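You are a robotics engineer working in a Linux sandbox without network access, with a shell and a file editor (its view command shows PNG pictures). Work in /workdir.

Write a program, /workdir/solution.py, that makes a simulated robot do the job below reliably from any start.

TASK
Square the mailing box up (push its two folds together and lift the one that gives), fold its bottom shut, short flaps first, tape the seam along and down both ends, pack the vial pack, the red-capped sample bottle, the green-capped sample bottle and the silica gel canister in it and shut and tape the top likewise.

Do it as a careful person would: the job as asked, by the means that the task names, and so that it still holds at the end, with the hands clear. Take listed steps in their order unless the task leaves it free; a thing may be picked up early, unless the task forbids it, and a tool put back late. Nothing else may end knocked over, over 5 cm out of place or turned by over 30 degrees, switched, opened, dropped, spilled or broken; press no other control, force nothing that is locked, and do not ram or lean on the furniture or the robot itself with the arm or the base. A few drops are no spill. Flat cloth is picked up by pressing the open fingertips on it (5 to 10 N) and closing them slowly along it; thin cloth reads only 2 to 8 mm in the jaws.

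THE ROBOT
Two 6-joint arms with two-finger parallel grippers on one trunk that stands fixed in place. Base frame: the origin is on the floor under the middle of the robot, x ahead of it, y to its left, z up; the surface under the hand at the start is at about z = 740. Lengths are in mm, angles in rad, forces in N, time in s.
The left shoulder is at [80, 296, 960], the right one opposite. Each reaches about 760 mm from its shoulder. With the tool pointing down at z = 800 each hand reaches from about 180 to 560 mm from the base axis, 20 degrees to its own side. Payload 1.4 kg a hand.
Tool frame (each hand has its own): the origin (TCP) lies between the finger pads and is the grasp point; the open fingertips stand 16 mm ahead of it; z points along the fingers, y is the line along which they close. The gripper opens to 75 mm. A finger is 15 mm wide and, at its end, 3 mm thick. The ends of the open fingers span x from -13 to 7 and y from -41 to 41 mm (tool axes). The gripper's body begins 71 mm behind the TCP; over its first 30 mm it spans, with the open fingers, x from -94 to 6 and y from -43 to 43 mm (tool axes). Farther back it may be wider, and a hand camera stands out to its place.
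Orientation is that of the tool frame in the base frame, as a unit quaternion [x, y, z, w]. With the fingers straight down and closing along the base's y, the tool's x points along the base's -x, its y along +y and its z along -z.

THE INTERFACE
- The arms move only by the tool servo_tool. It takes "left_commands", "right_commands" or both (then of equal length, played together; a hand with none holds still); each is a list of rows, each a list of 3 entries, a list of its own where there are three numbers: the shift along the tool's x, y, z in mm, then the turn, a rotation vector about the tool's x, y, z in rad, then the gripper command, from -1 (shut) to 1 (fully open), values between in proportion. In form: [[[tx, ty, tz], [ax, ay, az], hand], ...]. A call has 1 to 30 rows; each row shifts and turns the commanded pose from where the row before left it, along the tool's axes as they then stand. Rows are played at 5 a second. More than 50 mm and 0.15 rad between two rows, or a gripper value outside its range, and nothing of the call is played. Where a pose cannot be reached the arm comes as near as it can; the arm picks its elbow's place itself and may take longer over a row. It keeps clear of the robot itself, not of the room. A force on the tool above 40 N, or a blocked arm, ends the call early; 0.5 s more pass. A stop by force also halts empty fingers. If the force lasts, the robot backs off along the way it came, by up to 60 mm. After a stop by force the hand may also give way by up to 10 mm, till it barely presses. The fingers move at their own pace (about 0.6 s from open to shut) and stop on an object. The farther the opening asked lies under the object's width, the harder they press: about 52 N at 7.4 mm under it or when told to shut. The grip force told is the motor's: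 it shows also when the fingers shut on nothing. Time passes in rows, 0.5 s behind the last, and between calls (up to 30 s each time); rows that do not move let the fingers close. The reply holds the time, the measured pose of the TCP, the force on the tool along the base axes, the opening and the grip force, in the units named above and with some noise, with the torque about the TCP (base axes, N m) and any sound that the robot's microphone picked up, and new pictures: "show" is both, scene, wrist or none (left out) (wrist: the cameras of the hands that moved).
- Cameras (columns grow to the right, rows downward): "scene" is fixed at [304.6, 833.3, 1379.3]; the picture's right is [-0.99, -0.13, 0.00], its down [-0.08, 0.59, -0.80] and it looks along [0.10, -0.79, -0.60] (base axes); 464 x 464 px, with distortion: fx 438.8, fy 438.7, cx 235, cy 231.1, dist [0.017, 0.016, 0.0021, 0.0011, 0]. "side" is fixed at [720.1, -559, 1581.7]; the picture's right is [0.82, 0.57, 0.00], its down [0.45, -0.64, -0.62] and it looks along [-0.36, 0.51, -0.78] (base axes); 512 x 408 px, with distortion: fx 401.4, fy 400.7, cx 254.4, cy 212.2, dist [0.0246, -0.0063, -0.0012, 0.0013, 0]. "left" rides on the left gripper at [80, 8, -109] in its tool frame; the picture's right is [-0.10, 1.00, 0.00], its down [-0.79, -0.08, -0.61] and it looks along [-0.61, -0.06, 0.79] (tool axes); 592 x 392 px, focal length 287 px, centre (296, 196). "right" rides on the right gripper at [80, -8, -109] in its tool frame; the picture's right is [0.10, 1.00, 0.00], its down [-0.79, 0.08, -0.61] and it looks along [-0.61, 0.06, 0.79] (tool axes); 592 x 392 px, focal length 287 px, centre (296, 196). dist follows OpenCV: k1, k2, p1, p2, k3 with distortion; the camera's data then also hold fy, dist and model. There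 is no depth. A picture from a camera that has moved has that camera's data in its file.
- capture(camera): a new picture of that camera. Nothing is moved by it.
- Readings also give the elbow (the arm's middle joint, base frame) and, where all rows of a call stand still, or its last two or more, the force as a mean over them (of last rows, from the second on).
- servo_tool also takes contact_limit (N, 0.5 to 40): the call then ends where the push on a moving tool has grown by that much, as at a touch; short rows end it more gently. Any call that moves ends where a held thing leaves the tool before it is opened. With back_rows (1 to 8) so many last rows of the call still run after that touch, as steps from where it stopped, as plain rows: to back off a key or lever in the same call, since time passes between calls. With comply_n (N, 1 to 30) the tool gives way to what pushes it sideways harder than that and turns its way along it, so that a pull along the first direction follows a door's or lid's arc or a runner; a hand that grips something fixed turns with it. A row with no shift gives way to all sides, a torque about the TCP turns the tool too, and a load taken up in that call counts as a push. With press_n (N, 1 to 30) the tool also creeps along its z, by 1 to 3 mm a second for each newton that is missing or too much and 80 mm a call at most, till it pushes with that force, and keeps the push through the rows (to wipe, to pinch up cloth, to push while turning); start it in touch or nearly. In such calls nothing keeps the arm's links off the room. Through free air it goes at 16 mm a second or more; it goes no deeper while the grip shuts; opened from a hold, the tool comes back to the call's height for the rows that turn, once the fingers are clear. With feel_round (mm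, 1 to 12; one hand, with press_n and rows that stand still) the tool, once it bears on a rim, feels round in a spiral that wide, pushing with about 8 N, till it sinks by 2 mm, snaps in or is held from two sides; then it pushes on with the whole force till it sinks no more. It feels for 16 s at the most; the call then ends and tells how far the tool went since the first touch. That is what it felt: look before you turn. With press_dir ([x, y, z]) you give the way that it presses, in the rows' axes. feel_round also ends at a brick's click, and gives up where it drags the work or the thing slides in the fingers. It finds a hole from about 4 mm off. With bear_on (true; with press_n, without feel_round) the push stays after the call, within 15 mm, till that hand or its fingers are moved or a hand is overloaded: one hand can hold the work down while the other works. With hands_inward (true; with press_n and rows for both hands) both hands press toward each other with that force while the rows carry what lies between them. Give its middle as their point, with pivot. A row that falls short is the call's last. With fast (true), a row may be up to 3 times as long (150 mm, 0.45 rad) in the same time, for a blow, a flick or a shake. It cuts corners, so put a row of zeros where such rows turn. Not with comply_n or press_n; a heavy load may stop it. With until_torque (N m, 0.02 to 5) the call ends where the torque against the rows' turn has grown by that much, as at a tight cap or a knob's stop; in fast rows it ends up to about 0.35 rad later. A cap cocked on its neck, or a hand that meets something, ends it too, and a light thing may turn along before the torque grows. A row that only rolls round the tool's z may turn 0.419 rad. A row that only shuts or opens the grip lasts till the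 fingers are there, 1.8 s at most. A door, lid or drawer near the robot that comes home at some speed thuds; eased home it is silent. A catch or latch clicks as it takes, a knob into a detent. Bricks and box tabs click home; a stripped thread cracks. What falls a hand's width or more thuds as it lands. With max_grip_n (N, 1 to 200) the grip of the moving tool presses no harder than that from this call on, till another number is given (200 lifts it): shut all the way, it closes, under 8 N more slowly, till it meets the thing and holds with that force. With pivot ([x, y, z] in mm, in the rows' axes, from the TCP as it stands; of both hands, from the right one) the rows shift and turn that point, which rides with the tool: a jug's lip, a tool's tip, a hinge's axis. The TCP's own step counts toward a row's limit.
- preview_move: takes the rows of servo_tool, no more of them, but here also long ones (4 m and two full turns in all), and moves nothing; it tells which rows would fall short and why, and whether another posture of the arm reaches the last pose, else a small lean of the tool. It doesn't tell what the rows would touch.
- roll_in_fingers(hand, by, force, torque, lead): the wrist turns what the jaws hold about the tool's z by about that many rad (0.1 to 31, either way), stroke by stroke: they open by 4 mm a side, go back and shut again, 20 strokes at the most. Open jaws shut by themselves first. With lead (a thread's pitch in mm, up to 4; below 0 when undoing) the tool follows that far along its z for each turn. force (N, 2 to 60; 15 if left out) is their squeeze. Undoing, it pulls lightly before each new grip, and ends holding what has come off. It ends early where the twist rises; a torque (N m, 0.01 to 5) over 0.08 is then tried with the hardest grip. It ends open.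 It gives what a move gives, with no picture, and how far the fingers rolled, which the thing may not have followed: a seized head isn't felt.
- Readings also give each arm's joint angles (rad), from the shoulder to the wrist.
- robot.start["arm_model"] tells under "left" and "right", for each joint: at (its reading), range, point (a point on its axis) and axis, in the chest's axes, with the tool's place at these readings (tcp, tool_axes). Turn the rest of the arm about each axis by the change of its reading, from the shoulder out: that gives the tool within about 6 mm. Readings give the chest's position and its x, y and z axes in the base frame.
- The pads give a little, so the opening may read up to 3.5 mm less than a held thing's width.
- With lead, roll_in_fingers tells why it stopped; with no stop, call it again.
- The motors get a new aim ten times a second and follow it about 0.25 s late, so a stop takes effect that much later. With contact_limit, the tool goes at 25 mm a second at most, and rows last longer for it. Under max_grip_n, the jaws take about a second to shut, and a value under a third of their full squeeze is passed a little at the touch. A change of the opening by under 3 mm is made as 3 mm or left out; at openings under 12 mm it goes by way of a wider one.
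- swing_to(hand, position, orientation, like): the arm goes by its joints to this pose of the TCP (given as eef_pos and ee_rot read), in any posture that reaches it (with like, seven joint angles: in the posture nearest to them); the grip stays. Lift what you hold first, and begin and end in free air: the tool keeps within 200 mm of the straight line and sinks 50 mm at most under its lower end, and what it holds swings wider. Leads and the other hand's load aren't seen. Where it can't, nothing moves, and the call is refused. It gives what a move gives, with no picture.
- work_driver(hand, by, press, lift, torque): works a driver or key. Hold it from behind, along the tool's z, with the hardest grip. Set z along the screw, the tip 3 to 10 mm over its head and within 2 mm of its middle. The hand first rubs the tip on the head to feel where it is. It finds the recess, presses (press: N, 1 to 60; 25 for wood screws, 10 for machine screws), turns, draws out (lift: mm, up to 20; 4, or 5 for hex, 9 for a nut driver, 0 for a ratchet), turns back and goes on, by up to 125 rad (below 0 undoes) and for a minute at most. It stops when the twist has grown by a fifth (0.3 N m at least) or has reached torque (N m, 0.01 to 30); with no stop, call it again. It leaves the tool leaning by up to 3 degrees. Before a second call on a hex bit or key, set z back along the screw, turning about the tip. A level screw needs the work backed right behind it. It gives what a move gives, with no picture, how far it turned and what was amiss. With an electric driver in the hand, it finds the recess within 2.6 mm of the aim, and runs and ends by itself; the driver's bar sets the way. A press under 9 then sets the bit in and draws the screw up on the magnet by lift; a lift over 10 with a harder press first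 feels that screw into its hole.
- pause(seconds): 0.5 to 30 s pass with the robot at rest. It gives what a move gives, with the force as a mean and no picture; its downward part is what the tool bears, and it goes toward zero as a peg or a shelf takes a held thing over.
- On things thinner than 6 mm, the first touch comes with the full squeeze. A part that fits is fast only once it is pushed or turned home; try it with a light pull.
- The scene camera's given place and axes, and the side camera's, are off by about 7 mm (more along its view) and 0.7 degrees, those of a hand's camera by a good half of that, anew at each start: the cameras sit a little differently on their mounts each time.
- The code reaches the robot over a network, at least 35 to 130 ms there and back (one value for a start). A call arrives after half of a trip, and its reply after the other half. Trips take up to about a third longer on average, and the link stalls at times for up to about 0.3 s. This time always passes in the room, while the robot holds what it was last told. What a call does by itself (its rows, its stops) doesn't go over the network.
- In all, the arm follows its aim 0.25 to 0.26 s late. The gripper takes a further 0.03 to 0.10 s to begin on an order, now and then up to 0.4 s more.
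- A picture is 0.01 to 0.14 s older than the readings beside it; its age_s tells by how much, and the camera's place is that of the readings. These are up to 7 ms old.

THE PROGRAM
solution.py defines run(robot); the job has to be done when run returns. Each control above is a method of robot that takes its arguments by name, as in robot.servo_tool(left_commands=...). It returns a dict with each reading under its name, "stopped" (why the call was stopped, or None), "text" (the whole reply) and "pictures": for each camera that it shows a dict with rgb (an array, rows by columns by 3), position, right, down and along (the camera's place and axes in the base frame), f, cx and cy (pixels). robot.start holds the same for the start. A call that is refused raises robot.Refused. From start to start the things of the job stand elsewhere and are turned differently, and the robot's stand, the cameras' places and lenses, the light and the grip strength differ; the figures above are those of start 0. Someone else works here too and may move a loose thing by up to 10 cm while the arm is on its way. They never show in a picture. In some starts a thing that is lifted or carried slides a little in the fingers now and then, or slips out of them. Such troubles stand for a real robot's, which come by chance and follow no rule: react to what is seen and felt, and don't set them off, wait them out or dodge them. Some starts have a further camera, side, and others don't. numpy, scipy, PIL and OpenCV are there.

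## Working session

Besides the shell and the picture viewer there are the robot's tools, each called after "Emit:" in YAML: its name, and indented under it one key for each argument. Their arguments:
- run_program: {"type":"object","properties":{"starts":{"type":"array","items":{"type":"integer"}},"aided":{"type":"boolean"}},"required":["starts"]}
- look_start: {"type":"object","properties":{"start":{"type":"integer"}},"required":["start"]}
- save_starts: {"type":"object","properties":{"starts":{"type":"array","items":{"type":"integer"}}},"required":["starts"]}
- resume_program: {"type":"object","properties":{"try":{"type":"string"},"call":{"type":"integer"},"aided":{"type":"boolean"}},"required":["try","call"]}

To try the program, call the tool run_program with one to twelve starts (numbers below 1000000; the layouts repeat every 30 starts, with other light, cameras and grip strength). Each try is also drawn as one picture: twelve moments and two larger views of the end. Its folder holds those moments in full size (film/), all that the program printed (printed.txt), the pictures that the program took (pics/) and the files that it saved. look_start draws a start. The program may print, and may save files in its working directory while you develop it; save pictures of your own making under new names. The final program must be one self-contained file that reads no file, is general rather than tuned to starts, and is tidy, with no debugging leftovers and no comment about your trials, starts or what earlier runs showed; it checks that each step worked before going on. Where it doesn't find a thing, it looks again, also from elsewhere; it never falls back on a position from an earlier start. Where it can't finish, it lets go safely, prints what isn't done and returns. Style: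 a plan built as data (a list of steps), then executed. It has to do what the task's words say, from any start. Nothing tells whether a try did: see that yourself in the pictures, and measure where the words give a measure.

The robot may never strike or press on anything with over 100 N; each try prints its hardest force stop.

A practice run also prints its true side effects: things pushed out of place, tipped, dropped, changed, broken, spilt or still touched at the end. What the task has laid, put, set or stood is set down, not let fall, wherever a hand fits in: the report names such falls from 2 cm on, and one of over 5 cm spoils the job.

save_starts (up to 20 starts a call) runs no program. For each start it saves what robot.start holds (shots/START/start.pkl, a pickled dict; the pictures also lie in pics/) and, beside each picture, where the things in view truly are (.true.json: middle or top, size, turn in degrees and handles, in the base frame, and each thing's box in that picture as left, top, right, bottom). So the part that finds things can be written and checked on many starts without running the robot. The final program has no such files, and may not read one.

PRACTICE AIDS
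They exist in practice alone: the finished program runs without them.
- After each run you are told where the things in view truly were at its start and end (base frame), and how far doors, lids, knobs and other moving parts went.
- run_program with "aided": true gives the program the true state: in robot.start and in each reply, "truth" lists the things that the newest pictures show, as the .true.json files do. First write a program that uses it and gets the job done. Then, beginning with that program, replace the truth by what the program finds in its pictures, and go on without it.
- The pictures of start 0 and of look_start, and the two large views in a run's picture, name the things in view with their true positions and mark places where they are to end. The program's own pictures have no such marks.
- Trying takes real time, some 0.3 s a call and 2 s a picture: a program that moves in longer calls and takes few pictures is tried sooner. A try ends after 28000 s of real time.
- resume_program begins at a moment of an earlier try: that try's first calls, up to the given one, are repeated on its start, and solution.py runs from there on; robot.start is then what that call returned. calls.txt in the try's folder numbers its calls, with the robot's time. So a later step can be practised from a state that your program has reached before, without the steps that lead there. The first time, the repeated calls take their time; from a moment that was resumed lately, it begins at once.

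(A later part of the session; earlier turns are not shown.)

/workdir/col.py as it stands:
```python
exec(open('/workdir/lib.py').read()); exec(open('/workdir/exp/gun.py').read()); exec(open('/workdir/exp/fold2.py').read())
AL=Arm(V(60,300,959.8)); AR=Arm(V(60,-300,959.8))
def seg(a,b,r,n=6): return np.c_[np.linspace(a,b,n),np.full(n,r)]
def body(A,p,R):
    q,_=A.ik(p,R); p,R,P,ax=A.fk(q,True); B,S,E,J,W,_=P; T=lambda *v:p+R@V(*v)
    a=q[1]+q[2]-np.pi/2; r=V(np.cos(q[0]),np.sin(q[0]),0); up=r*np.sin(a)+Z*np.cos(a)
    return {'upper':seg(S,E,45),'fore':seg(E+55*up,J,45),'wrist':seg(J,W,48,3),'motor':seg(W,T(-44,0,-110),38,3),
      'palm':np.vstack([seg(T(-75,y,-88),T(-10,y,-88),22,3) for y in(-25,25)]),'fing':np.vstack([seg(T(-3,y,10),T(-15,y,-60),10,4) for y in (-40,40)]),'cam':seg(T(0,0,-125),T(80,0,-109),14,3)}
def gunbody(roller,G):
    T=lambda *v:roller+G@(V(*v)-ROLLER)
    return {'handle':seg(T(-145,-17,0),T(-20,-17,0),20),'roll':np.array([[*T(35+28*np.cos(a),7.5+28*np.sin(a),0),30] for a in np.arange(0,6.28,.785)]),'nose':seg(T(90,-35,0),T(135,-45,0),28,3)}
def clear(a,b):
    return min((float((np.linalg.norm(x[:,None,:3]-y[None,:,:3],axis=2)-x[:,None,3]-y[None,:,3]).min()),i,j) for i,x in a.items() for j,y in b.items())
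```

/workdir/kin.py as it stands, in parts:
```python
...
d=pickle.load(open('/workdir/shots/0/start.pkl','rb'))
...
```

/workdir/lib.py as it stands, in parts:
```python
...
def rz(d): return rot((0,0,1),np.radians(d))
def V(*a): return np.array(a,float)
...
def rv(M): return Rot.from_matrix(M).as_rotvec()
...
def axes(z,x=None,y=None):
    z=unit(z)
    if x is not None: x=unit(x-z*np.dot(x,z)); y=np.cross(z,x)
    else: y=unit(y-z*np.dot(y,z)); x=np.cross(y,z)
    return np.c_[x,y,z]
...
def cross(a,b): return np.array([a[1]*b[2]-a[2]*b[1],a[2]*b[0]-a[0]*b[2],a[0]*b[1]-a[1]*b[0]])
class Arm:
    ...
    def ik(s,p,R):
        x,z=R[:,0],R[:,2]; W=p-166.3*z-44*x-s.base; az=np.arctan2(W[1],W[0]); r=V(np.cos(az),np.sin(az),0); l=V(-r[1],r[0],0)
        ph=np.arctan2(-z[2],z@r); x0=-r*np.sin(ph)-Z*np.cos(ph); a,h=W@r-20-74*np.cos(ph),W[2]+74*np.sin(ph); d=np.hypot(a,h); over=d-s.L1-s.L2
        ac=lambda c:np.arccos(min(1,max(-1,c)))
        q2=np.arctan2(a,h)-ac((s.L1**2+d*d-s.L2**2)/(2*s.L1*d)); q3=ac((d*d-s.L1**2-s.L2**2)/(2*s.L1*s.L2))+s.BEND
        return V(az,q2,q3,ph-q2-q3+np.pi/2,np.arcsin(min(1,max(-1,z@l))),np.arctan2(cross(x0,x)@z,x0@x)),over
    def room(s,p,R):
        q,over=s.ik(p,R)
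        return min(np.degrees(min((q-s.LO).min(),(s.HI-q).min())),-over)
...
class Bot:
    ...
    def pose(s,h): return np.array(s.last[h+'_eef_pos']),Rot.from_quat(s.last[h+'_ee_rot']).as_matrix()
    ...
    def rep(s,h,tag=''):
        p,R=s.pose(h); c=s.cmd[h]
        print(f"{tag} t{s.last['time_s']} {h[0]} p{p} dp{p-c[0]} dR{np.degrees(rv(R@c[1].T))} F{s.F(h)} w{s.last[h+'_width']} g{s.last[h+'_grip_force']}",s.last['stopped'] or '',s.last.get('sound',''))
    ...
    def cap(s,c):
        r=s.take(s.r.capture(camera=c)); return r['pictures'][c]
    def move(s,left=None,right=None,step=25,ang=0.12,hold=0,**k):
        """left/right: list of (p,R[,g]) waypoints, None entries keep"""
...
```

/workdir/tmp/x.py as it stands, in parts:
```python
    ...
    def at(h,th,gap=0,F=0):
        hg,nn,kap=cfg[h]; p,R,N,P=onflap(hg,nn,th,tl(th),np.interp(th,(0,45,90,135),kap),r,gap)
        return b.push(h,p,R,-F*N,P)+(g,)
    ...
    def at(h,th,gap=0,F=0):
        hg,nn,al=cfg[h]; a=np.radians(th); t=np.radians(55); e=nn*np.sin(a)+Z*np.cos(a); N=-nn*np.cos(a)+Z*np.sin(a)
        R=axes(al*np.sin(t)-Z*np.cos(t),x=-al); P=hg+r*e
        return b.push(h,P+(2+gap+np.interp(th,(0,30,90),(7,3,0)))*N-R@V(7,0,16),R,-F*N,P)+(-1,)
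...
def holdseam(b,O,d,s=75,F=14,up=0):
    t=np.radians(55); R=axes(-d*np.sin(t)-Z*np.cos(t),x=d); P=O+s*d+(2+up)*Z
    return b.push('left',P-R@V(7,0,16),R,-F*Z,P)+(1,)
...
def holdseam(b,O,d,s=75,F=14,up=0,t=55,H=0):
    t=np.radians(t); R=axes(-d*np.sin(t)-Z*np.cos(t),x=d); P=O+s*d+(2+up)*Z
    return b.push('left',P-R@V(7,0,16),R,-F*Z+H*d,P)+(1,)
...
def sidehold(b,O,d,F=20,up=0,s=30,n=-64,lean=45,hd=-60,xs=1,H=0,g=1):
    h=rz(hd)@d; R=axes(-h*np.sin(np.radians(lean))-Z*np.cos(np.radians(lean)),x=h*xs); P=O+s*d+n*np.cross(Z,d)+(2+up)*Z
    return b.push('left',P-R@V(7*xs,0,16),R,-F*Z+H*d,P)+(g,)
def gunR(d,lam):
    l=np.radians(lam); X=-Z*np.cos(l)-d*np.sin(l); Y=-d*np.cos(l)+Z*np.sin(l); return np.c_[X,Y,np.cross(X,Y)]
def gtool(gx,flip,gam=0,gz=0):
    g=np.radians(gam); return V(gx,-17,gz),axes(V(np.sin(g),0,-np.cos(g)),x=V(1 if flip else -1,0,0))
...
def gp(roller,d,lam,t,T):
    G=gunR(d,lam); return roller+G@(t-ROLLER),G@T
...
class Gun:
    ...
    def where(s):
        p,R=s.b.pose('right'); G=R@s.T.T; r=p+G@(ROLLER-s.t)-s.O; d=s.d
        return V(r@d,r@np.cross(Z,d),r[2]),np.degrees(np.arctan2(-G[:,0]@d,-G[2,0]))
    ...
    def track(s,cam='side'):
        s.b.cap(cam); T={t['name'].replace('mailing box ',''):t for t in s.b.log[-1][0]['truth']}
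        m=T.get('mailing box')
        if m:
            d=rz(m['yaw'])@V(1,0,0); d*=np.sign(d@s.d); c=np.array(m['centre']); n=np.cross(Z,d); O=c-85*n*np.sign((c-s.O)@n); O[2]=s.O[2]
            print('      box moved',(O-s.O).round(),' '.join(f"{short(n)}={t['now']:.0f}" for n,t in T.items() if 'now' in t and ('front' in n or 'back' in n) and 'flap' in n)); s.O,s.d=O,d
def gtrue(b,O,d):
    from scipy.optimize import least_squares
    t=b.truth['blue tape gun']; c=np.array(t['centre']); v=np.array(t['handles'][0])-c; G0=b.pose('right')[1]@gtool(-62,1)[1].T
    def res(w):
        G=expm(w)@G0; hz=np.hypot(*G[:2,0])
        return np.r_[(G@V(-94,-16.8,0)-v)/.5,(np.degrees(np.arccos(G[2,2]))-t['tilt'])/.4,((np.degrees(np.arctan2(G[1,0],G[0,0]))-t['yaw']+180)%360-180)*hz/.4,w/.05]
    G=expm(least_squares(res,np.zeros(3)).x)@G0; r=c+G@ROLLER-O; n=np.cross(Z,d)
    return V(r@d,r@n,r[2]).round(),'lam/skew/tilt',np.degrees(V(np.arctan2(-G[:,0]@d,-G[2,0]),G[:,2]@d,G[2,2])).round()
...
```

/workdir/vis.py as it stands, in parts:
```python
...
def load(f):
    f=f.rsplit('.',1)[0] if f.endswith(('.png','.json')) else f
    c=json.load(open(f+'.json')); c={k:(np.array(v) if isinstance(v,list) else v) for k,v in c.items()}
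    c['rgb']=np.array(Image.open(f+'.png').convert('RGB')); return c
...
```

Emit:
resume_program:
  try: "026_start0"
  call: 129
  aided: true

```text
start 0: the program ran to its end; ended at 315 s after 59 calls; force stops 0; side effects: post carton back bottom is still touched; post carton front bottom is still touched; post gun is still touched; picture: runs/041_start0/film.png
truly, at the start (base frame, mm): mailing box middle [427.0, 32.0, 742.0], turned -87.0 degrees; vial pack middle [358.0, 258.0, 759.0], turned -87.0 degrees; mailing box inside top [383.0, 30.0, 828.0], turned -87.0 degrees; red-capped sample bottle middle [301.0, -331.0, 775.0], turned -74.0 degrees; green-capped sample bottle middle [554.0, 244.0, 775.0], turned 61.0 degrees; silica gel canister middle [598.0, 375.0, 761.0], turned -93.0 degrees; mailing box back bottom flap middle [341.0, -142.0, 752.0], turned to 0.0 degrees (shut 90.0, open 0.0); mailing box right bottom flap middle [347.0, -177.0, 745.0], turned to -0.0 degrees (shut 90.0, open 0.0); mailing box back wall middle [435.0, -138.0, 752.0], turned to 178.0 degrees (shut 90.0, open 0.0); mailing box right wall middle [437.0, -173.0, 745.0], turned to 2.0 degrees (shut 90.0, open 0.0); mailing box front bottom flap middle [333.0, 28.0, 742.0], turned to 0.0 degrees (shut 90.0, open 0.0); mailing box left bottom flap middle [336.0, 63.0, 749.0], turned to 0.0 degrees (shut 90.0, open 0.0); mailing box left wall middle [426.0, 67.0, 749.0], turned to 2.0 degrees (shut 90.0, open 0.0); mailing box back top flap middle [529.0, -133.0, 752.0], turned to 0.0 degrees (shut 90.0, open 0.0); mailing box right top flap middle [527.0, -169.0, 745.0], turned to -0.0 degrees (shut 90.0, open 0.0); mailing box front top flap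 middle [521.0, 36.0, 742.0], turned to 0.0 degrees (shut 90.0, open 0.0)
truly, at the end (base frame, mm): mailing box middle [371.0, -171.0, 876.0], turned -44.0 degrees; vial pack middle [358.0, 258.0, 759.0], turned -87.0 degrees; mailing box inside top [431.0, -109.0, 921.0], turned -44.0 degrees; red-capped sample bottle middle [301.0, -331.0, 775.0], turned -74.0 degrees; green-capped sample bottle middle [554.0, 245.0, 775.0], turned 62.0 degrees; silica gel canister middle [598.0, 375.0, 761.0], turned -93.0 degrees; mailing box left bottom flap middle [376.0, -57.0, 918.0], turned to 96.2 degrees (shut 90.0, open 0.0); mailing box left wall middle [346.0, -26.0, 876.0], turned to 87.7 degrees (shut 90.0, open 0.0); blue tape gun middle [642.0, -310.0, 925.0], turned 136.0 degrees; mailing box front bottom flap middle [401.0, -140.0, 927.0], turned to 90.4 degrees (shut 90.0, open 0.0); mailing box back bottom flap middle [466.0, -82.0, 927.0], turned to 89.5 degrees (shut 90.0, open 0.0); mailing box back wall middle [496.0, -51.0, 876.0], turned to 92.3 degrees (shut 90.0, open 0.0); mailing box left top flap middle [347.0, -27.0, 786.0], turned to 1.1 degrees (shut 90.0, open 0.0); mailing box right bottom flap middle [492.0, -165.0, 913.0], turned to 103.1 degrees (shut 90.0, open 0.0); mailing box front top flap middle [372.0, -170.0, 783.0], turned to 1.7 degrees (shut 90.0, open 0.0); mailing box back top flap middle [496.0, -51.0, 783.0], turned to 0.1 degrees (shut 90.0, open 0.0)
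truly, parts that move: mailing box back bottom flap turns from 90 (shut) to 0 (open) degrees: 0 at the start, 0 to 89.5 on the way, 89.5 at the end; mailing box right bottom flap turns from 90 (shut) to 0 (open) degrees: -0 at the start, -0 to 103.5 on the way, 103.1 at the end; mailing box back wall turns from 90 (shut) to 0 (open) degrees: 178 at the start, 89.8 to 178 on the way, 92.3 at the end; mailing box right wall turns from 90 (shut) to 0 (open) degrees: 2 at the start, 2 to 90.2 on the way, 88.6 at the end; mailing box front bottom flap turns from 90 (shut) to 0 (open) degrees: 0 at the start, -1.1 to 90.4 on the way, 90.4 at the end; mailing box left bottom flap turns from 90 (shut) to 0 (open) degrees: 0 at the start, 0 to 96.4 on the way, 96.2 at the end; mailing box left wall turns from 90 (shut) to 0 (open) degrees: 2 at the start, 2 to 90.2 on the way, 87.7 at the end; mailing box back top flap turns from 90 (shut) to 0 (open) degrees: 0 at the start, 0 to 0.8 on the way, 0.1 at the end
hinges rbf=104 lbf=96 rw=88 lw=88 bw=92 [362.0, -62.0, 876.0] -70.0 90
O [444.5 -35.5 927. ] az 110.0
FIT right [ 3.1 21.7] end [ 3.1 21.7]
pinch bbf=4 lbf=96 lw=88 bw=92 rbf=103 rw=88 [361.0, -63.0, 876.0] -70.0 90
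hinges bbf=3 lbf=96 lw=88 bw=92 rbf=103 rw=88 [376.0, -165.0, 877.0] -45.0 90
O [ 439.5 -106.   928. ] az 135.0
[45, 43, 40, 38, 35, 18, 1]
w2.7 lbf=96 lw=90 bbf=83 bw=90 rbf=103 rw=90 [378.0, -165.0, 876.0] -44.0 90
hinges lbf=96 lw=90 bbf=49 bw=90 rbf=103 rw=90 [376.0, -165.0, 876.0] -44.0 90
O [ 436.5 -102.5  927. ] az 136.0
pinch lbf=96 lw=88 bbf=48 rbf=103 bw=92 rw=88 [374.0, -168.0, 876.0] -43.0 90
[47, 44, 40, 36, 32, 16, -2]
w2.6 lbf=96 lw=89 fbf=81 bbf=48 bw=91 rbf=103 rw=89 [373.0, -171.0, 877.0] -44.0 90
hinges lbf=96 lw=89 fbf=46 bbf=48 bw=91 rbf=103 rw=89 [372.0, -173.0, 876.0] -44.0 90
O [ 434. -112.  927.] az 136.0
  TXT stopped in row 11 (left hand): the arm was blocked (hand on something outside); the commanded pose is now the measured one
STOPPED stopped in row 11 (left hand): the arm was blocked (hand on something outside); the commanded pose is now the measured one
hinges lbf=96 lw=88 fbf=90 bbf=89 bw=92 rbf=103 [371.0, -171.0, 876.0] -44.0 90
O [ 433.5 -111.   927. ] az 136.0
(-160, 0, -55, -40, 0, 0) -> [-147.    7.  -69.] true [-151.   -4.  -62.] lam/skew/tilt [-47.   3.   3.] F [-1. -0. -3.]
```

```bash
cd /workdir; cat > tmp/a.py <<'E'
exec(open('col.py').read())
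class B:
    def push(s,h,p,R,F,at=None): s.d=(p,R); return AL.push(p,R,np.array(F,float),at)
b=B()
for nm,O,az,a in (('ok',V(441,-38,927),110,(90,24,0,25,-4)),('ok',V(434,-112,927),136,(80,14,0,40)),('blk',V(434,-112,927),136,(85,20,0,30,-3))):
    p,R,_=holdseam(b,O,rz(az)@V(1,0,0),*a); print(nm,np.linalg.norm(p-b.d[0]).round(),np.degrees(np.linalg.norm(rv(R@b.d[1].T))).round(),np.degrees(AL.ik(p,R)[0]-AL.ik(*b.d)[0]),AL.room(*b.d))
import glob
for f in sorted(glob.glob('runs/*/log.pkl')):
    L=pickle.load(open(f,'rb')); mx=(0,)
    for i,(r,c,g) in enumerate(L):
        if 'left_eef_pos' not in r or not c: continue
        for h,A in (('left',AL),('right',AR)):
            P=(np.array(r[h+'_eef_pos']),Rot.from_quat(r[h+'_ee_rot']).as_matrix()); e=np.linalg.norm(P[0]-c[h][0])
            if e>mx[0] and r.get('stopped') is None and i: mx=(round(e),np.degrees(np.linalg.norm(rv(P[1]@c[h][1].T))).round(),np.degrees(A.ik(*c[h])[0]-A.ik(*P)[0]).round().tolist(),r[h+'_contact_force'])
    if mx[0]>75: print(f[5:8],mx)
L=pickle.load(open('runs/041_start0/log.pkl','rb'))
for r,c,g in L[-9:]:
    if 'left_eef_pos' in r: print(r['time_s'],r['left_eef_pos'],r['left_contact_force'],r['stopped'])
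E
python3 tmp/a.py
```

```text
ok 80.0 14.0 [-0.7  7.   4.6  2.3 -0.   0. ] 35.70825168531813
ok 94.0 18.0 [-0.   4.6  3.7 10.  -0.4 -0. ] 63.47008185601707
blk 89.0 16.0 [ 0.1  6.4  4.2  5.4 -0.2  0. ] 46.25821215511973Traceback (most recent call last):
  File "/workdir/tmp/a.py", line 10, in <module>
    for i,(r,c,g) in enumerate(L):
          ^^^^^^^
ValueError: not enough values to unpack (expected 3, got 2)
```

```bash
cd /workdir; sed -i 's/for i,(r,c,g) in enumerate(L):/for i,(r,c,*g) in enumerate(L):/' tmp/a.py; python3 tmp/a.py | tail -n +4 | cut -c1-200; grep -h "blocked" runs/*/printed.txt | grep TXT | cut -c1-100 | sort | uniq -c
```

```text
007 (147, np.float64(30.0), [8.0, -0.0, -1.0, -7.0, 28.0, 7.0], [0.8, -29.1, 1.1])
010 (101, np.float64(21.0), [6.0, -0.0, -0.0, -2.0, 21.0, 5.0], [1.0, -21.8, 0.6])
011 (107, np.float64(22.0), [6.0, 0.0, -1.0, -3.0, 22.0, 6.0], [1.4, -23.0, 2.1])
015 (127, np.float64(18.0), [16.0, 19.0, 0.0, -2.0, -19.0, 6.0], [1.7, -1.0, 7.5])
022 (83, np.float64(15.0), [3.0, 5.0, 3.0, 5.0, 4.0, 1.0], [2.4, -8.0, 13.4])
023 (167, np.float64(85.0), [18.0, 14.0, -36.0, 7.0, -9.0, -62.0], [2.5, -1.0, 0.5])
027 (87, np.float64(18.0), [-0.0, 3.0, 3.0, 10.0, 1.0, -2.0], [0.9, -0.6, 12.0])
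029 (84, np.float64(17.0), [-0.0, 3.0, 4.0, 9.0, 4.0, 0.0], [0.8, -0.9, 11.5])
030 (87, np.float64(18.0), [-0.0, 3.0, 3.0, 11.0, 4.0, 1.0], [1.0, -0.5, 10.3])
031 (88, np.float64(17.0), [-0.0, 4.0, 3.0, 11.0, 6.0, 2.0], [0.1, 0.3, 0.6])
032 (77, np.float64(15.0), [-1.0, 6.0, 4.0, 6.0, 3.0, 1.0], [-0.4, 2.3, 17.5])
033 (95, np.float64(26.0), [4.0, 0.0, -2.0, -8.0, 14.0, 11.0], [3.2, -14.4, -1.4])
297.7 [373.1, -49.8, 1016.9] [-2.0, 1.9, -1.7] None
300.4 [372.0, -49.6, 971.1] [0.2, 0.3, 3.8] None
302.4 [373.3, -51.2, 953.6] [-1.2, 0.0, 6.0] None
305.7 [379.1, -61.0, 953.3] [-0.8, 0.4, 2.3] stopped in row 11 (left hand): the arm was blocked (hand on something outside); the commanded pose is now the measured one
309.4 [364.7, -44.0, 936.1] [-2.7, 4.0, 21.7] None
312.7 [364.6, -44.1, 936.1] [-1.8, 3.5, 21.8] None
314.9 [364.5, -44.2, 936.1] [-1.9, 3.0, 21.0] None
      1   TXT stopped in row 11 (left hand): the arm was blocked (hand on something outside); the commanded 
      1   TXT stopped in row 16 (right hand): the arm was blocked; the commanded pose is now the measured on
      1   TXT stopped in row 19 (right hand): the arm was blocked; the commanded pose is now the measured on
      1   TXT stopped in row 23 (right hand): the arm was blocked; the commanded pose is now the measured on
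      1   TXT stopped in row 3 (right hand): the arm was blocked (hand on something outside); the commanded 
      1   TXT stopped in row 5 (right hand): the arm was blocked (hand on something outside); the commanded 
```

```bash
cd /workdir; cat >> exp/gun.py <<'E'
class Gun(Gun):
    dn=0; dl=0
    def go(s,x,z,lam,Fd=0,Fz=0,step=8,n=0,**k):
        n0=len(s.b.log); s.b.quiet=True; s.b.move(right=s.at(x,z,lam+s.dl,Fd,Fz,n+s.dn),step=step,ang=.06,hold=2,**k); w,l=s.where(); s.b.quiet=False
        h=[l[7:] for e in s.b.log[n0:] for l in e[0]['text'].split('\n') if l.startswith('heard')]; t=gtrue(s.b,s.O,s.d); s.true=t[0]
        s.dn-=.6*(t[0][1]+2-n); s.dl-=.5*(t[2][0]-lam)
        print((x,z,lam,Fd,Fz),'->',w.round(),t[0],t[2],'F',s.b.F('right').round(),*h); return ' '.join(h)
E
cat > exp/e20.py <<'E'
def main(b):
    O=V(433.5,-111,927); d=rz(136)@V(1,0,0); g=Gun(b,O,d); b.cap('side'); g.track()
    g.go(-165,-50,-40); g.go(-165,-50,-40)
    g.go(-138,-52,-40,3.5); g.go(-138,-42,-40,3.5); g.go(-138,-20,-40,3.5); g.go(-138,-5,-40,3.5); x0=g.where()[0][0]
    for z in range(3,50,5):
        g.go(-138,z,-40,3.5)
        if g.where()[0][0]>x0+11: break
    g.go(-112,14,-35,2,4); g.go(-95,14,-25,1,7); g.go(-70,14,-10,0,8);  g.go(-40,14,0,0,8); g.go(-10,14,5,0,8)
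    p,R=b.pose('left'); b.move(left=[(p+15*Z,R)]); b.move(left=sidehold(b,g.O,g.d,0,25)); g.track()
    for F in (4,10,16): b.move(left=sidehold(b,g.O,g.d,F),step=10,hold=1)
    b.rep('left'); g.track()
    for x in (20,50,80): g.go(x,14,10,0,8)
    g.go(105,14,30,0,7); g.go(115,14,48,0,6); g.track(); b.cap('scene')
E
cat exp/fold2.py exp/gun.py exp/e20.py > tmp/x.py; ./mk tmp/x.py 41 188
```

```text
/workdir/runs/041_start0 314.9 188 314.9 s servo_tool
```

Emit:
resume_program:
  try: "041_start0"
  call: 188
  aided: true

```text
start 0: the program ran to its end; ended at 364 s after 31 calls; force stops 0; side effects: post carton back bottom is still touched; post gun is still touched; picture: runs/042_start0/film.png
truly, at the start (base frame, mm): mailing box middle [427.0, 32.0, 742.0], turned -87.0 degrees; vial pack middle [358.0, 258.0, 759.0], turned -87.0 degrees; mailing box inside top [383.0, 30.0, 828.0], turned -87.0 degrees; red-capped sample bottle middle [301.0, -331.0, 775.0], turned -74.0 degrees; green-capped sample bottle middle [554.0, 244.0, 775.0], turned 61.0 degrees; silica gel canister middle [598.0, 375.0, 761.0], turned -93.0 degrees; mailing box back bottom flap middle [341.0, -142.0, 752.0], turned to 0.0 degrees (shut 90.0, open 0.0); mailing box right bottom flap middle [347.0, -177.0, 745.0], turned to -0.0 degrees (shut 90.0, open 0.0); mailing box back wall middle [435.0, -138.0, 752.0], turned to 178.0 degrees (shut 90.0, open 0.0); mailing box right wall middle [437.0, -173.0, 745.0], turned to 2.0 degrees (shut 90.0, open 0.0); mailing box front bottom flap middle [333.0, 28.0, 742.0], turned to 0.0 degrees (shut 90.0, open 0.0); mailing box left bottom flap middle [336.0, 63.0, 749.0], turned to 0.0 degrees (shut 90.0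, open 0.0); mailing box left wall middle [426.0, 67.0, 749.0], turned to 2.0 degrees (shut 90.0, open 0.0); mailing box back top flap middle [529.0, -133.0, 752.0], turned to 0.0 degrees (shut 90.0, open 0.0); mailing box right top flap middle [527.0, -169.0, 745.0], turned to -0.0 degrees (shut 90.0, open 0.0); mailing box front top flap middle [521.0, 36.0, 742.0], turned to 0.0 degrees (shut 90.0, open 0.0)
truly, at the end (base frame, mm): mailing box middle [370.0, -167.0, 879.0], turned -44.0 degrees; vial pack middle [358.0, 258.0, 759.0], turned -87.0 degrees; mailing box inside top [430.0, -104.0, 924.0], turned -44.0 degrees; red-capped sample bottle middle [301.0, -331.0, 775.0], turned -74.0 degrees; green-capped sample bottle middle [554.0, 245.0, 775.0], turned 62.0 degrees; silica gel canister middle [598.0, 375.0, 761.0], turned -93.0 degrees; mailing box back bottom flap middle [464.0, -76.0, 930.0], turned to 90.6 degrees (shut 90.0, open 0.0); mailing box left bottom flap middle [375.0, -52.0, 919.0], turned to 96.2 degrees (shut 90.0, open 0.0); blue tape gun middle [361.0, -55.0, 1099.0], turned -70.0 degrees; mailing box back wall middle [495.0, -46.0, 879.0], turned to 92.1 degrees (shut 90.0, open 0.0); mailing box front bottom flap middle [399.0, -135.0, 930.0], turned to 90.3 degrees (shut 90.0, open 0.0); mailing box left wall middle [346.0, -21.0, 876.0], turned to 87.9 degrees (shut 90.0, open 0.0); mailing box right bottom flap middle [490.0, -161.0, 918.0], turned to 103.9 degrees (shut 90.0, open 0.0); mailing box back top flap middle [496.0, -49.0, 786.0], turned to 1.9 degrees (shut 90.0, open 0.0); mailing box left top flap middle [348.0, -24.0, 786.0], turned to 1.0 degrees (shut 90.0, open 0.0); mailing box right wall middle [520.0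, -192.0, 883.0], turned to 87.9 degrees (shut 90.0, open 0.0)
truly, parts that move: mailing box back bottom flap turns from 90 (shut) to 0 (open) degrees: 0 at the start, 0 to 90.6 on the way, 90.6 at the end; mailing box right bottom flap turns from 90 (shut) to 0 (open) degrees: -0 at the start, -0 to 103.9 on the way, 103.9 at the end; mailing box back wall turns from 90 (shut) to 0 (open) degrees: 178 at the start, 89.8 to 178 on the way, 92.1 at the end; mailing box right wall turns from 90 (shut) to 0 (open) degrees: 2 at the start, 2 to 90.2 on the way, 87.9 at the end; mailing box front bottom flap turns from 90 (shut) to 0 (open) degrees: 0 at the start, -1.1 to 90.4 on the way, 90.3 at the end; mailing box left bottom flap turns from 90 (shut) to 0 (open) degrees: 0 at the start, 0 to 96.4 on the way, 96.2 at the end; mailing box left wall turns from 90 (shut) to 0 (open) degrees: 2 at the start, 2 to 90.2 on the way, 87.9 at the end; mailing box back top flap turns from 90 (shut) to 0 (open) degrees: 0 at the start, 0 to 1.9 on the way, 1.9 at the end
      box moved [-3.  1.  0.] fbf=90 bbf=90 ftf=2 btf=0
(-165, -50, -40, 0, 0) -> [-150.    6.  -68.] [-151.   -5.  -61.] [-48.   2.   3.] F [-1.  0. -4.]
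(-165, -50, -40, 0, 0) -> [-152.    9.  -70.] [-154.   -1.  -66.] [-44.   2.   3.] F [ 3. -2. -5.]
(-138, -52, -40, 3.5, 0) -> [-135.    8.  -68.] [-140.   -0.  -64.] [-39.   3.   2.] F [ 4. -5. -4.]
(-138, -42, -40, 3.5, 0) -> [-135.    7.  -64.] [-140.   -3.  -60.] [-40.   5.   3.] F [ 2. -4. -5.]
(-138, -20, -40, 3.5, 0) -> [-135.    7.  -42.] [-141.   -2.  -39.] [-40.   4.   3.] F [ 3. -3. -6.] rip
(-138, -5, -40, 3.5, 0) -> [-135.    6.  -27.] [-140.   -3.  -24.] [-40.   4.   3.] F [ 2. -4. -6.]
(-138, 3, -40, 3.5, 0) -> [-135.    6.  -19.] [-140.   -3.  -16.] [-40.   4.   3.] F [ 3. -2. -5.] rip
(-138, 8, -40, 3.5, 0) -> [-135.    6.  -15.] [-140.   -3.  -12.] [-40.   4.   3.] F [ 2. -2. -6.]
(-138, 13, -40, 3.5, 0) -> [-135.    7.  -10.] [-140.   -2.   -6.] [-41.   3.   3.] F [ 3. -3. -5.]
(-138, 18, -40, 3.5, 0) -> [-117.   10.    9.] [-122.    0.   14.] [-44.   2.   3.] F [-5. -1. -5.] rip
(-112, 14, -35, 2, 4) -> [-118.    6.    8.] [-119.   -0.   13.] [-32.   4.   2.] F [ 2. -5.  2.]
(-95, 14, -25, 1, 7) -> [-117.   -0.    9.] [-115.   -0.   14.] [-21.   4.   1.] F [ 2. -5.  4.]
(-70, 14, -10, 0, 8) -> [-69.  -2.  12.] [-64.   0.  13.] [-11.   3.   3.] F [ 1. -1.  5.] rip
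(-40, 14, 0, 0, 8) -> [-39.  -5.  16.] [-36.   2.  13.] [-0.  3.  3.] F [ 2. -1.  5.] rip, rip
(-10, 14, 5, 0, 8) -> [-8. -7. 18.] [-5.  1. 14.] [5. 4. 3.] F [ 1. -1.  5.] rip
      box moved [1. 1. 0.] bbf=91 fbf=90 btf=1
 t351.8 l p[441.3 -21.2 937.6] dp[  4.4 -21.3  67. ] dR[-10.8  -3.8  -0.2] F[ 1.3  0.4 21.7] w75.0 g0.0  
      box moved [ 0. -1.  0.] bbf=91 fbf=90 btf=1
(20, 14, 10, 0, 8) -> [26. -9. 20.] [27.  0. 13.] [10.  5.  3.] F [ 2. -1.  5.] rip
(50, 14, 10, 0, 8) -> [44. -9. 20.] [41.  5. 14.] [11.  5.  4.] F [ 2. -3.  5.] rip
(80, 14, 10, 0, 8) -> [51. -7. 20.] [47.  7. 13.] [12. 10.  4.] F [ 4. -5.  3.]
(105, 14, 30, 0, 7) -> [39. 16. 31.] [29. 30. 25.] [34. 20.  2.] F [  9. -10.   4.]
  TXT right hand out of reach, approached as far as the arm can: row 8 (row 8: the arm would meet the other arm; short by 5.0 mm and 0.017 rad)
STOPPED None
(115, 14, 48, 0, 6) -> [29. 27. 46.] [18. 46. 45.] [48. 25.  1.] F [  9. -14.   4.]
      box moved [-2.  4.  0.] bbf=91 fbf=90 btf=2
```

```bash
cd /workdir; ./pic 42 scene,side 2 1.4 - -2:
```

```text
2
```

View /workdir/tmp/m.png

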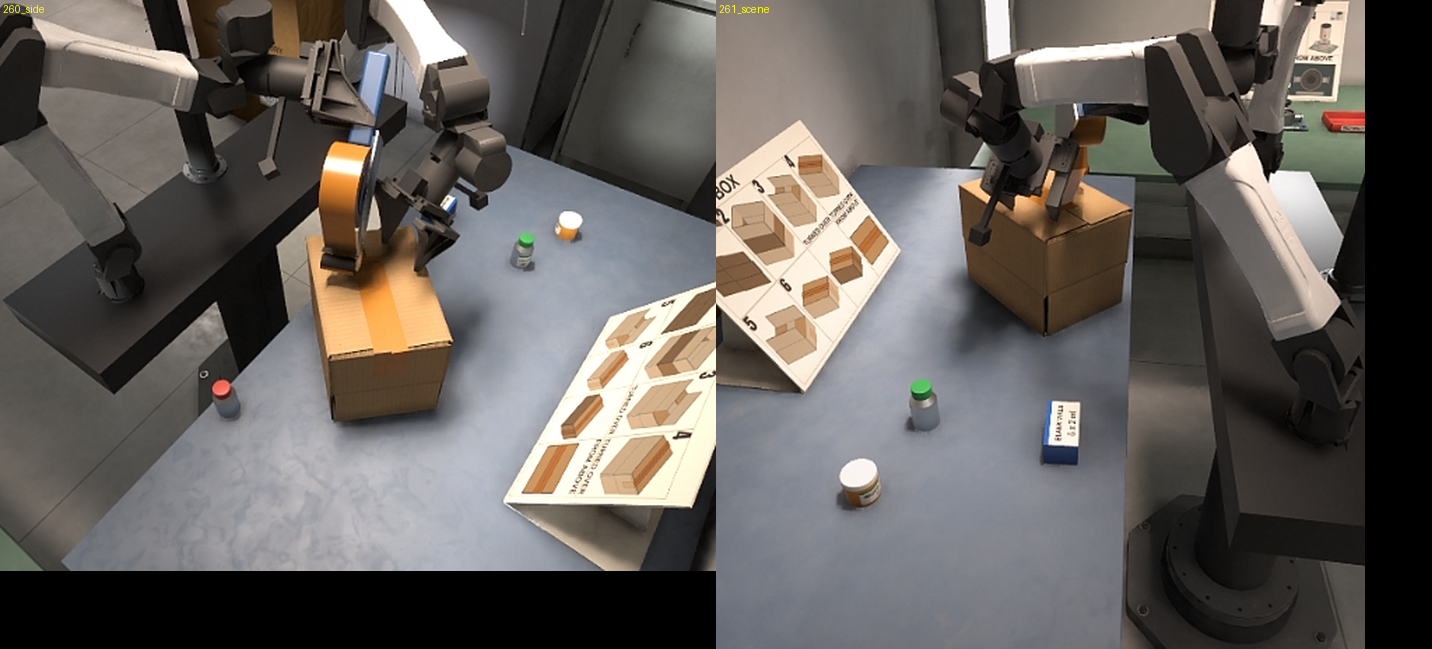

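```bash
cd /workdir; cat > tmp/a.py <<'E'
exec(open('col.py').read())
import itertools
t,T=gtool(-62,1)
def hand(p,R,w):
    return np.array([p+R@V(x,y,z) for x,y,z in [(x,y,z) for x in(-94,6) for y in(-48,48) for z in(-71,-101)]+[(x,s*(w+4),16) for x in(-13,7) for s in(-1,1)]+[(92,8,-109),(92,8,-125)]])
def study(az,O):
    d=rz(az)@V(1,0,0); n=np.cross(Z,d)
    path=[(0,14,5,8),(60,14,10,8),(110,14,30,7),(115,14,45,6),(140,0,45,0),(134,-55,45,0),(134,-55,20,0),(170,-40,20,0)]
    P=[gp(O+x*d+z*Z,d,l,t,T) for x,z,l,F in path]
    B=[{**body(AR,*p),**gunbody(O+x*d+z*Z,gunR(d,l))} for p,(x,z,l,F) in zip(P,path)]
    C=[body(AR,*AR.push(*p,(4.6-F)*Z,O+x*d+z*Z)) for p,(x,z,l,F) in zip(P,path)]
    res=[]
    for s,lean,hd,xs,w in itertools.product((-30,0,30,60),(35,45,55,65),(-105,-90,-75,-60),(1,-1),(0,20)):
        h=rz(hd)@d; R=axes(-h*np.sin(np.radians(lean))-Z*np.cos(np.radians(lean)),x=h*xs); Pt=O+s*d-70*n; p=Pt-R@V(0,0,16); r=AL.room(p,R)
        if r<4: continue
        pc=AL.push(p,R,-14*Z,Pt)
        if AL.room(*pc)<3: continue
        lane=-((hand(p,R,w)-O)@n).max()-29
        bl=body(AL,p,R); [bl.pop(k) for k in('fing','palm','cam')]
        c=min(clear(bl,b) for b in B); cc=min(clear(body(AL,*pc),b) for b in C)
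        res.append((round(min(c[0],lane*1.5,cc[0]-20)),round(lane),round(c[0]),c[1:],round(cc[0]),s,lean,hd,xs,w,round(r),round(np.linalg.norm(pc[0]-p))))
    print(az,O.round())
    for r in sorted(res)[::-1][:3]: print('  ',r)
for az,O in ((135,V(435,-110,927)),(135,V(435,-110,845)),(142,V(435,-110,927)),(135,V(420,-150,927)),(142,V(435,-70,927)),(135,V(460,-110,927))): study(az,O)
E
python3 tmp/a.py
```

```text
135 [ 435. -110.  927.]
   (55, 36, 65, ('upper', 'handle'), 79, 60, 65, -60, -1, 0, 21, 88)
   (53, 36, 60, ('upper', 'handle'), 77, 60, 55, -60, -1, 0, 21, 87)
   (52, 35, 53, ('upper', 'handle'), 73, 60, 45, -60, -1, 0, 19, 84)
135 [ 435. -110.  845.]
   (55, 36, 64, ('upper', 'handle'), 85, 60, 65, -60, -1, 0, 21, 88)
   (53, 36, 62, ('upper', 'handle'), 88, 60, 55, -60, -1, 0, 21, 86)
   (53, 36, 59, ('upper', 'handle'), 73, 30, 65, -60, -1, 0, 17, 94)
142 [ 435. -110.  927.]
   (56, 37, 103, ('upper', 'handle'), 102, 30, 65, -75, -1, 0, 14, 90)
   (56, 37, 101, ('upper', 'handle'), 108, 60, 65, -75, -1, 0, 19, 84)
   (54, 36, 97, ('upper', 'handle'), 102, 60, 55, -75, -1, 0, 20, 83)
135 [ 420. -150.  927.]
   (55, 36, 87, ('upper', 'handle'), 103, 60, 65, -60, -1, 0, 8, 93)
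   (55, 36, 84, ('upper', 'handle'), 92, 30, 65, -60, -1, 0, 6, 99)
   (54, 36, 92, ('upper', 'handle'), 94, 60, 55, -75, -1, 0, 6, 86)
142 [435. -70. 927.]
   (56, 37, 83, ('upper', 'handle'), 81, 30, 65, -75, -1, 0, 6, 84)
   (56, 37, 81, ('upper', 'handle'), 86, 60, 65, -75, -1, 0, 10, 78)
   (55, 36, 77, ('upper', 'handle'), 91, 60, 65, -60, -1, 0, 15, 83)
135 [ 460. -110.  927.]
   (53, 36, 64, ('upper', 'handle'), 73, 60, 65, -60, -1, 0, 23, 92)
   (49, 36, 58, ('upper', 'handle'), 69, 60, 55, -60, -1, 0, 22, 90)
   (48, 36, 57, ('upper', 'handle'), 68, 30, 65, -60, -1, 0, 19, 98)
```

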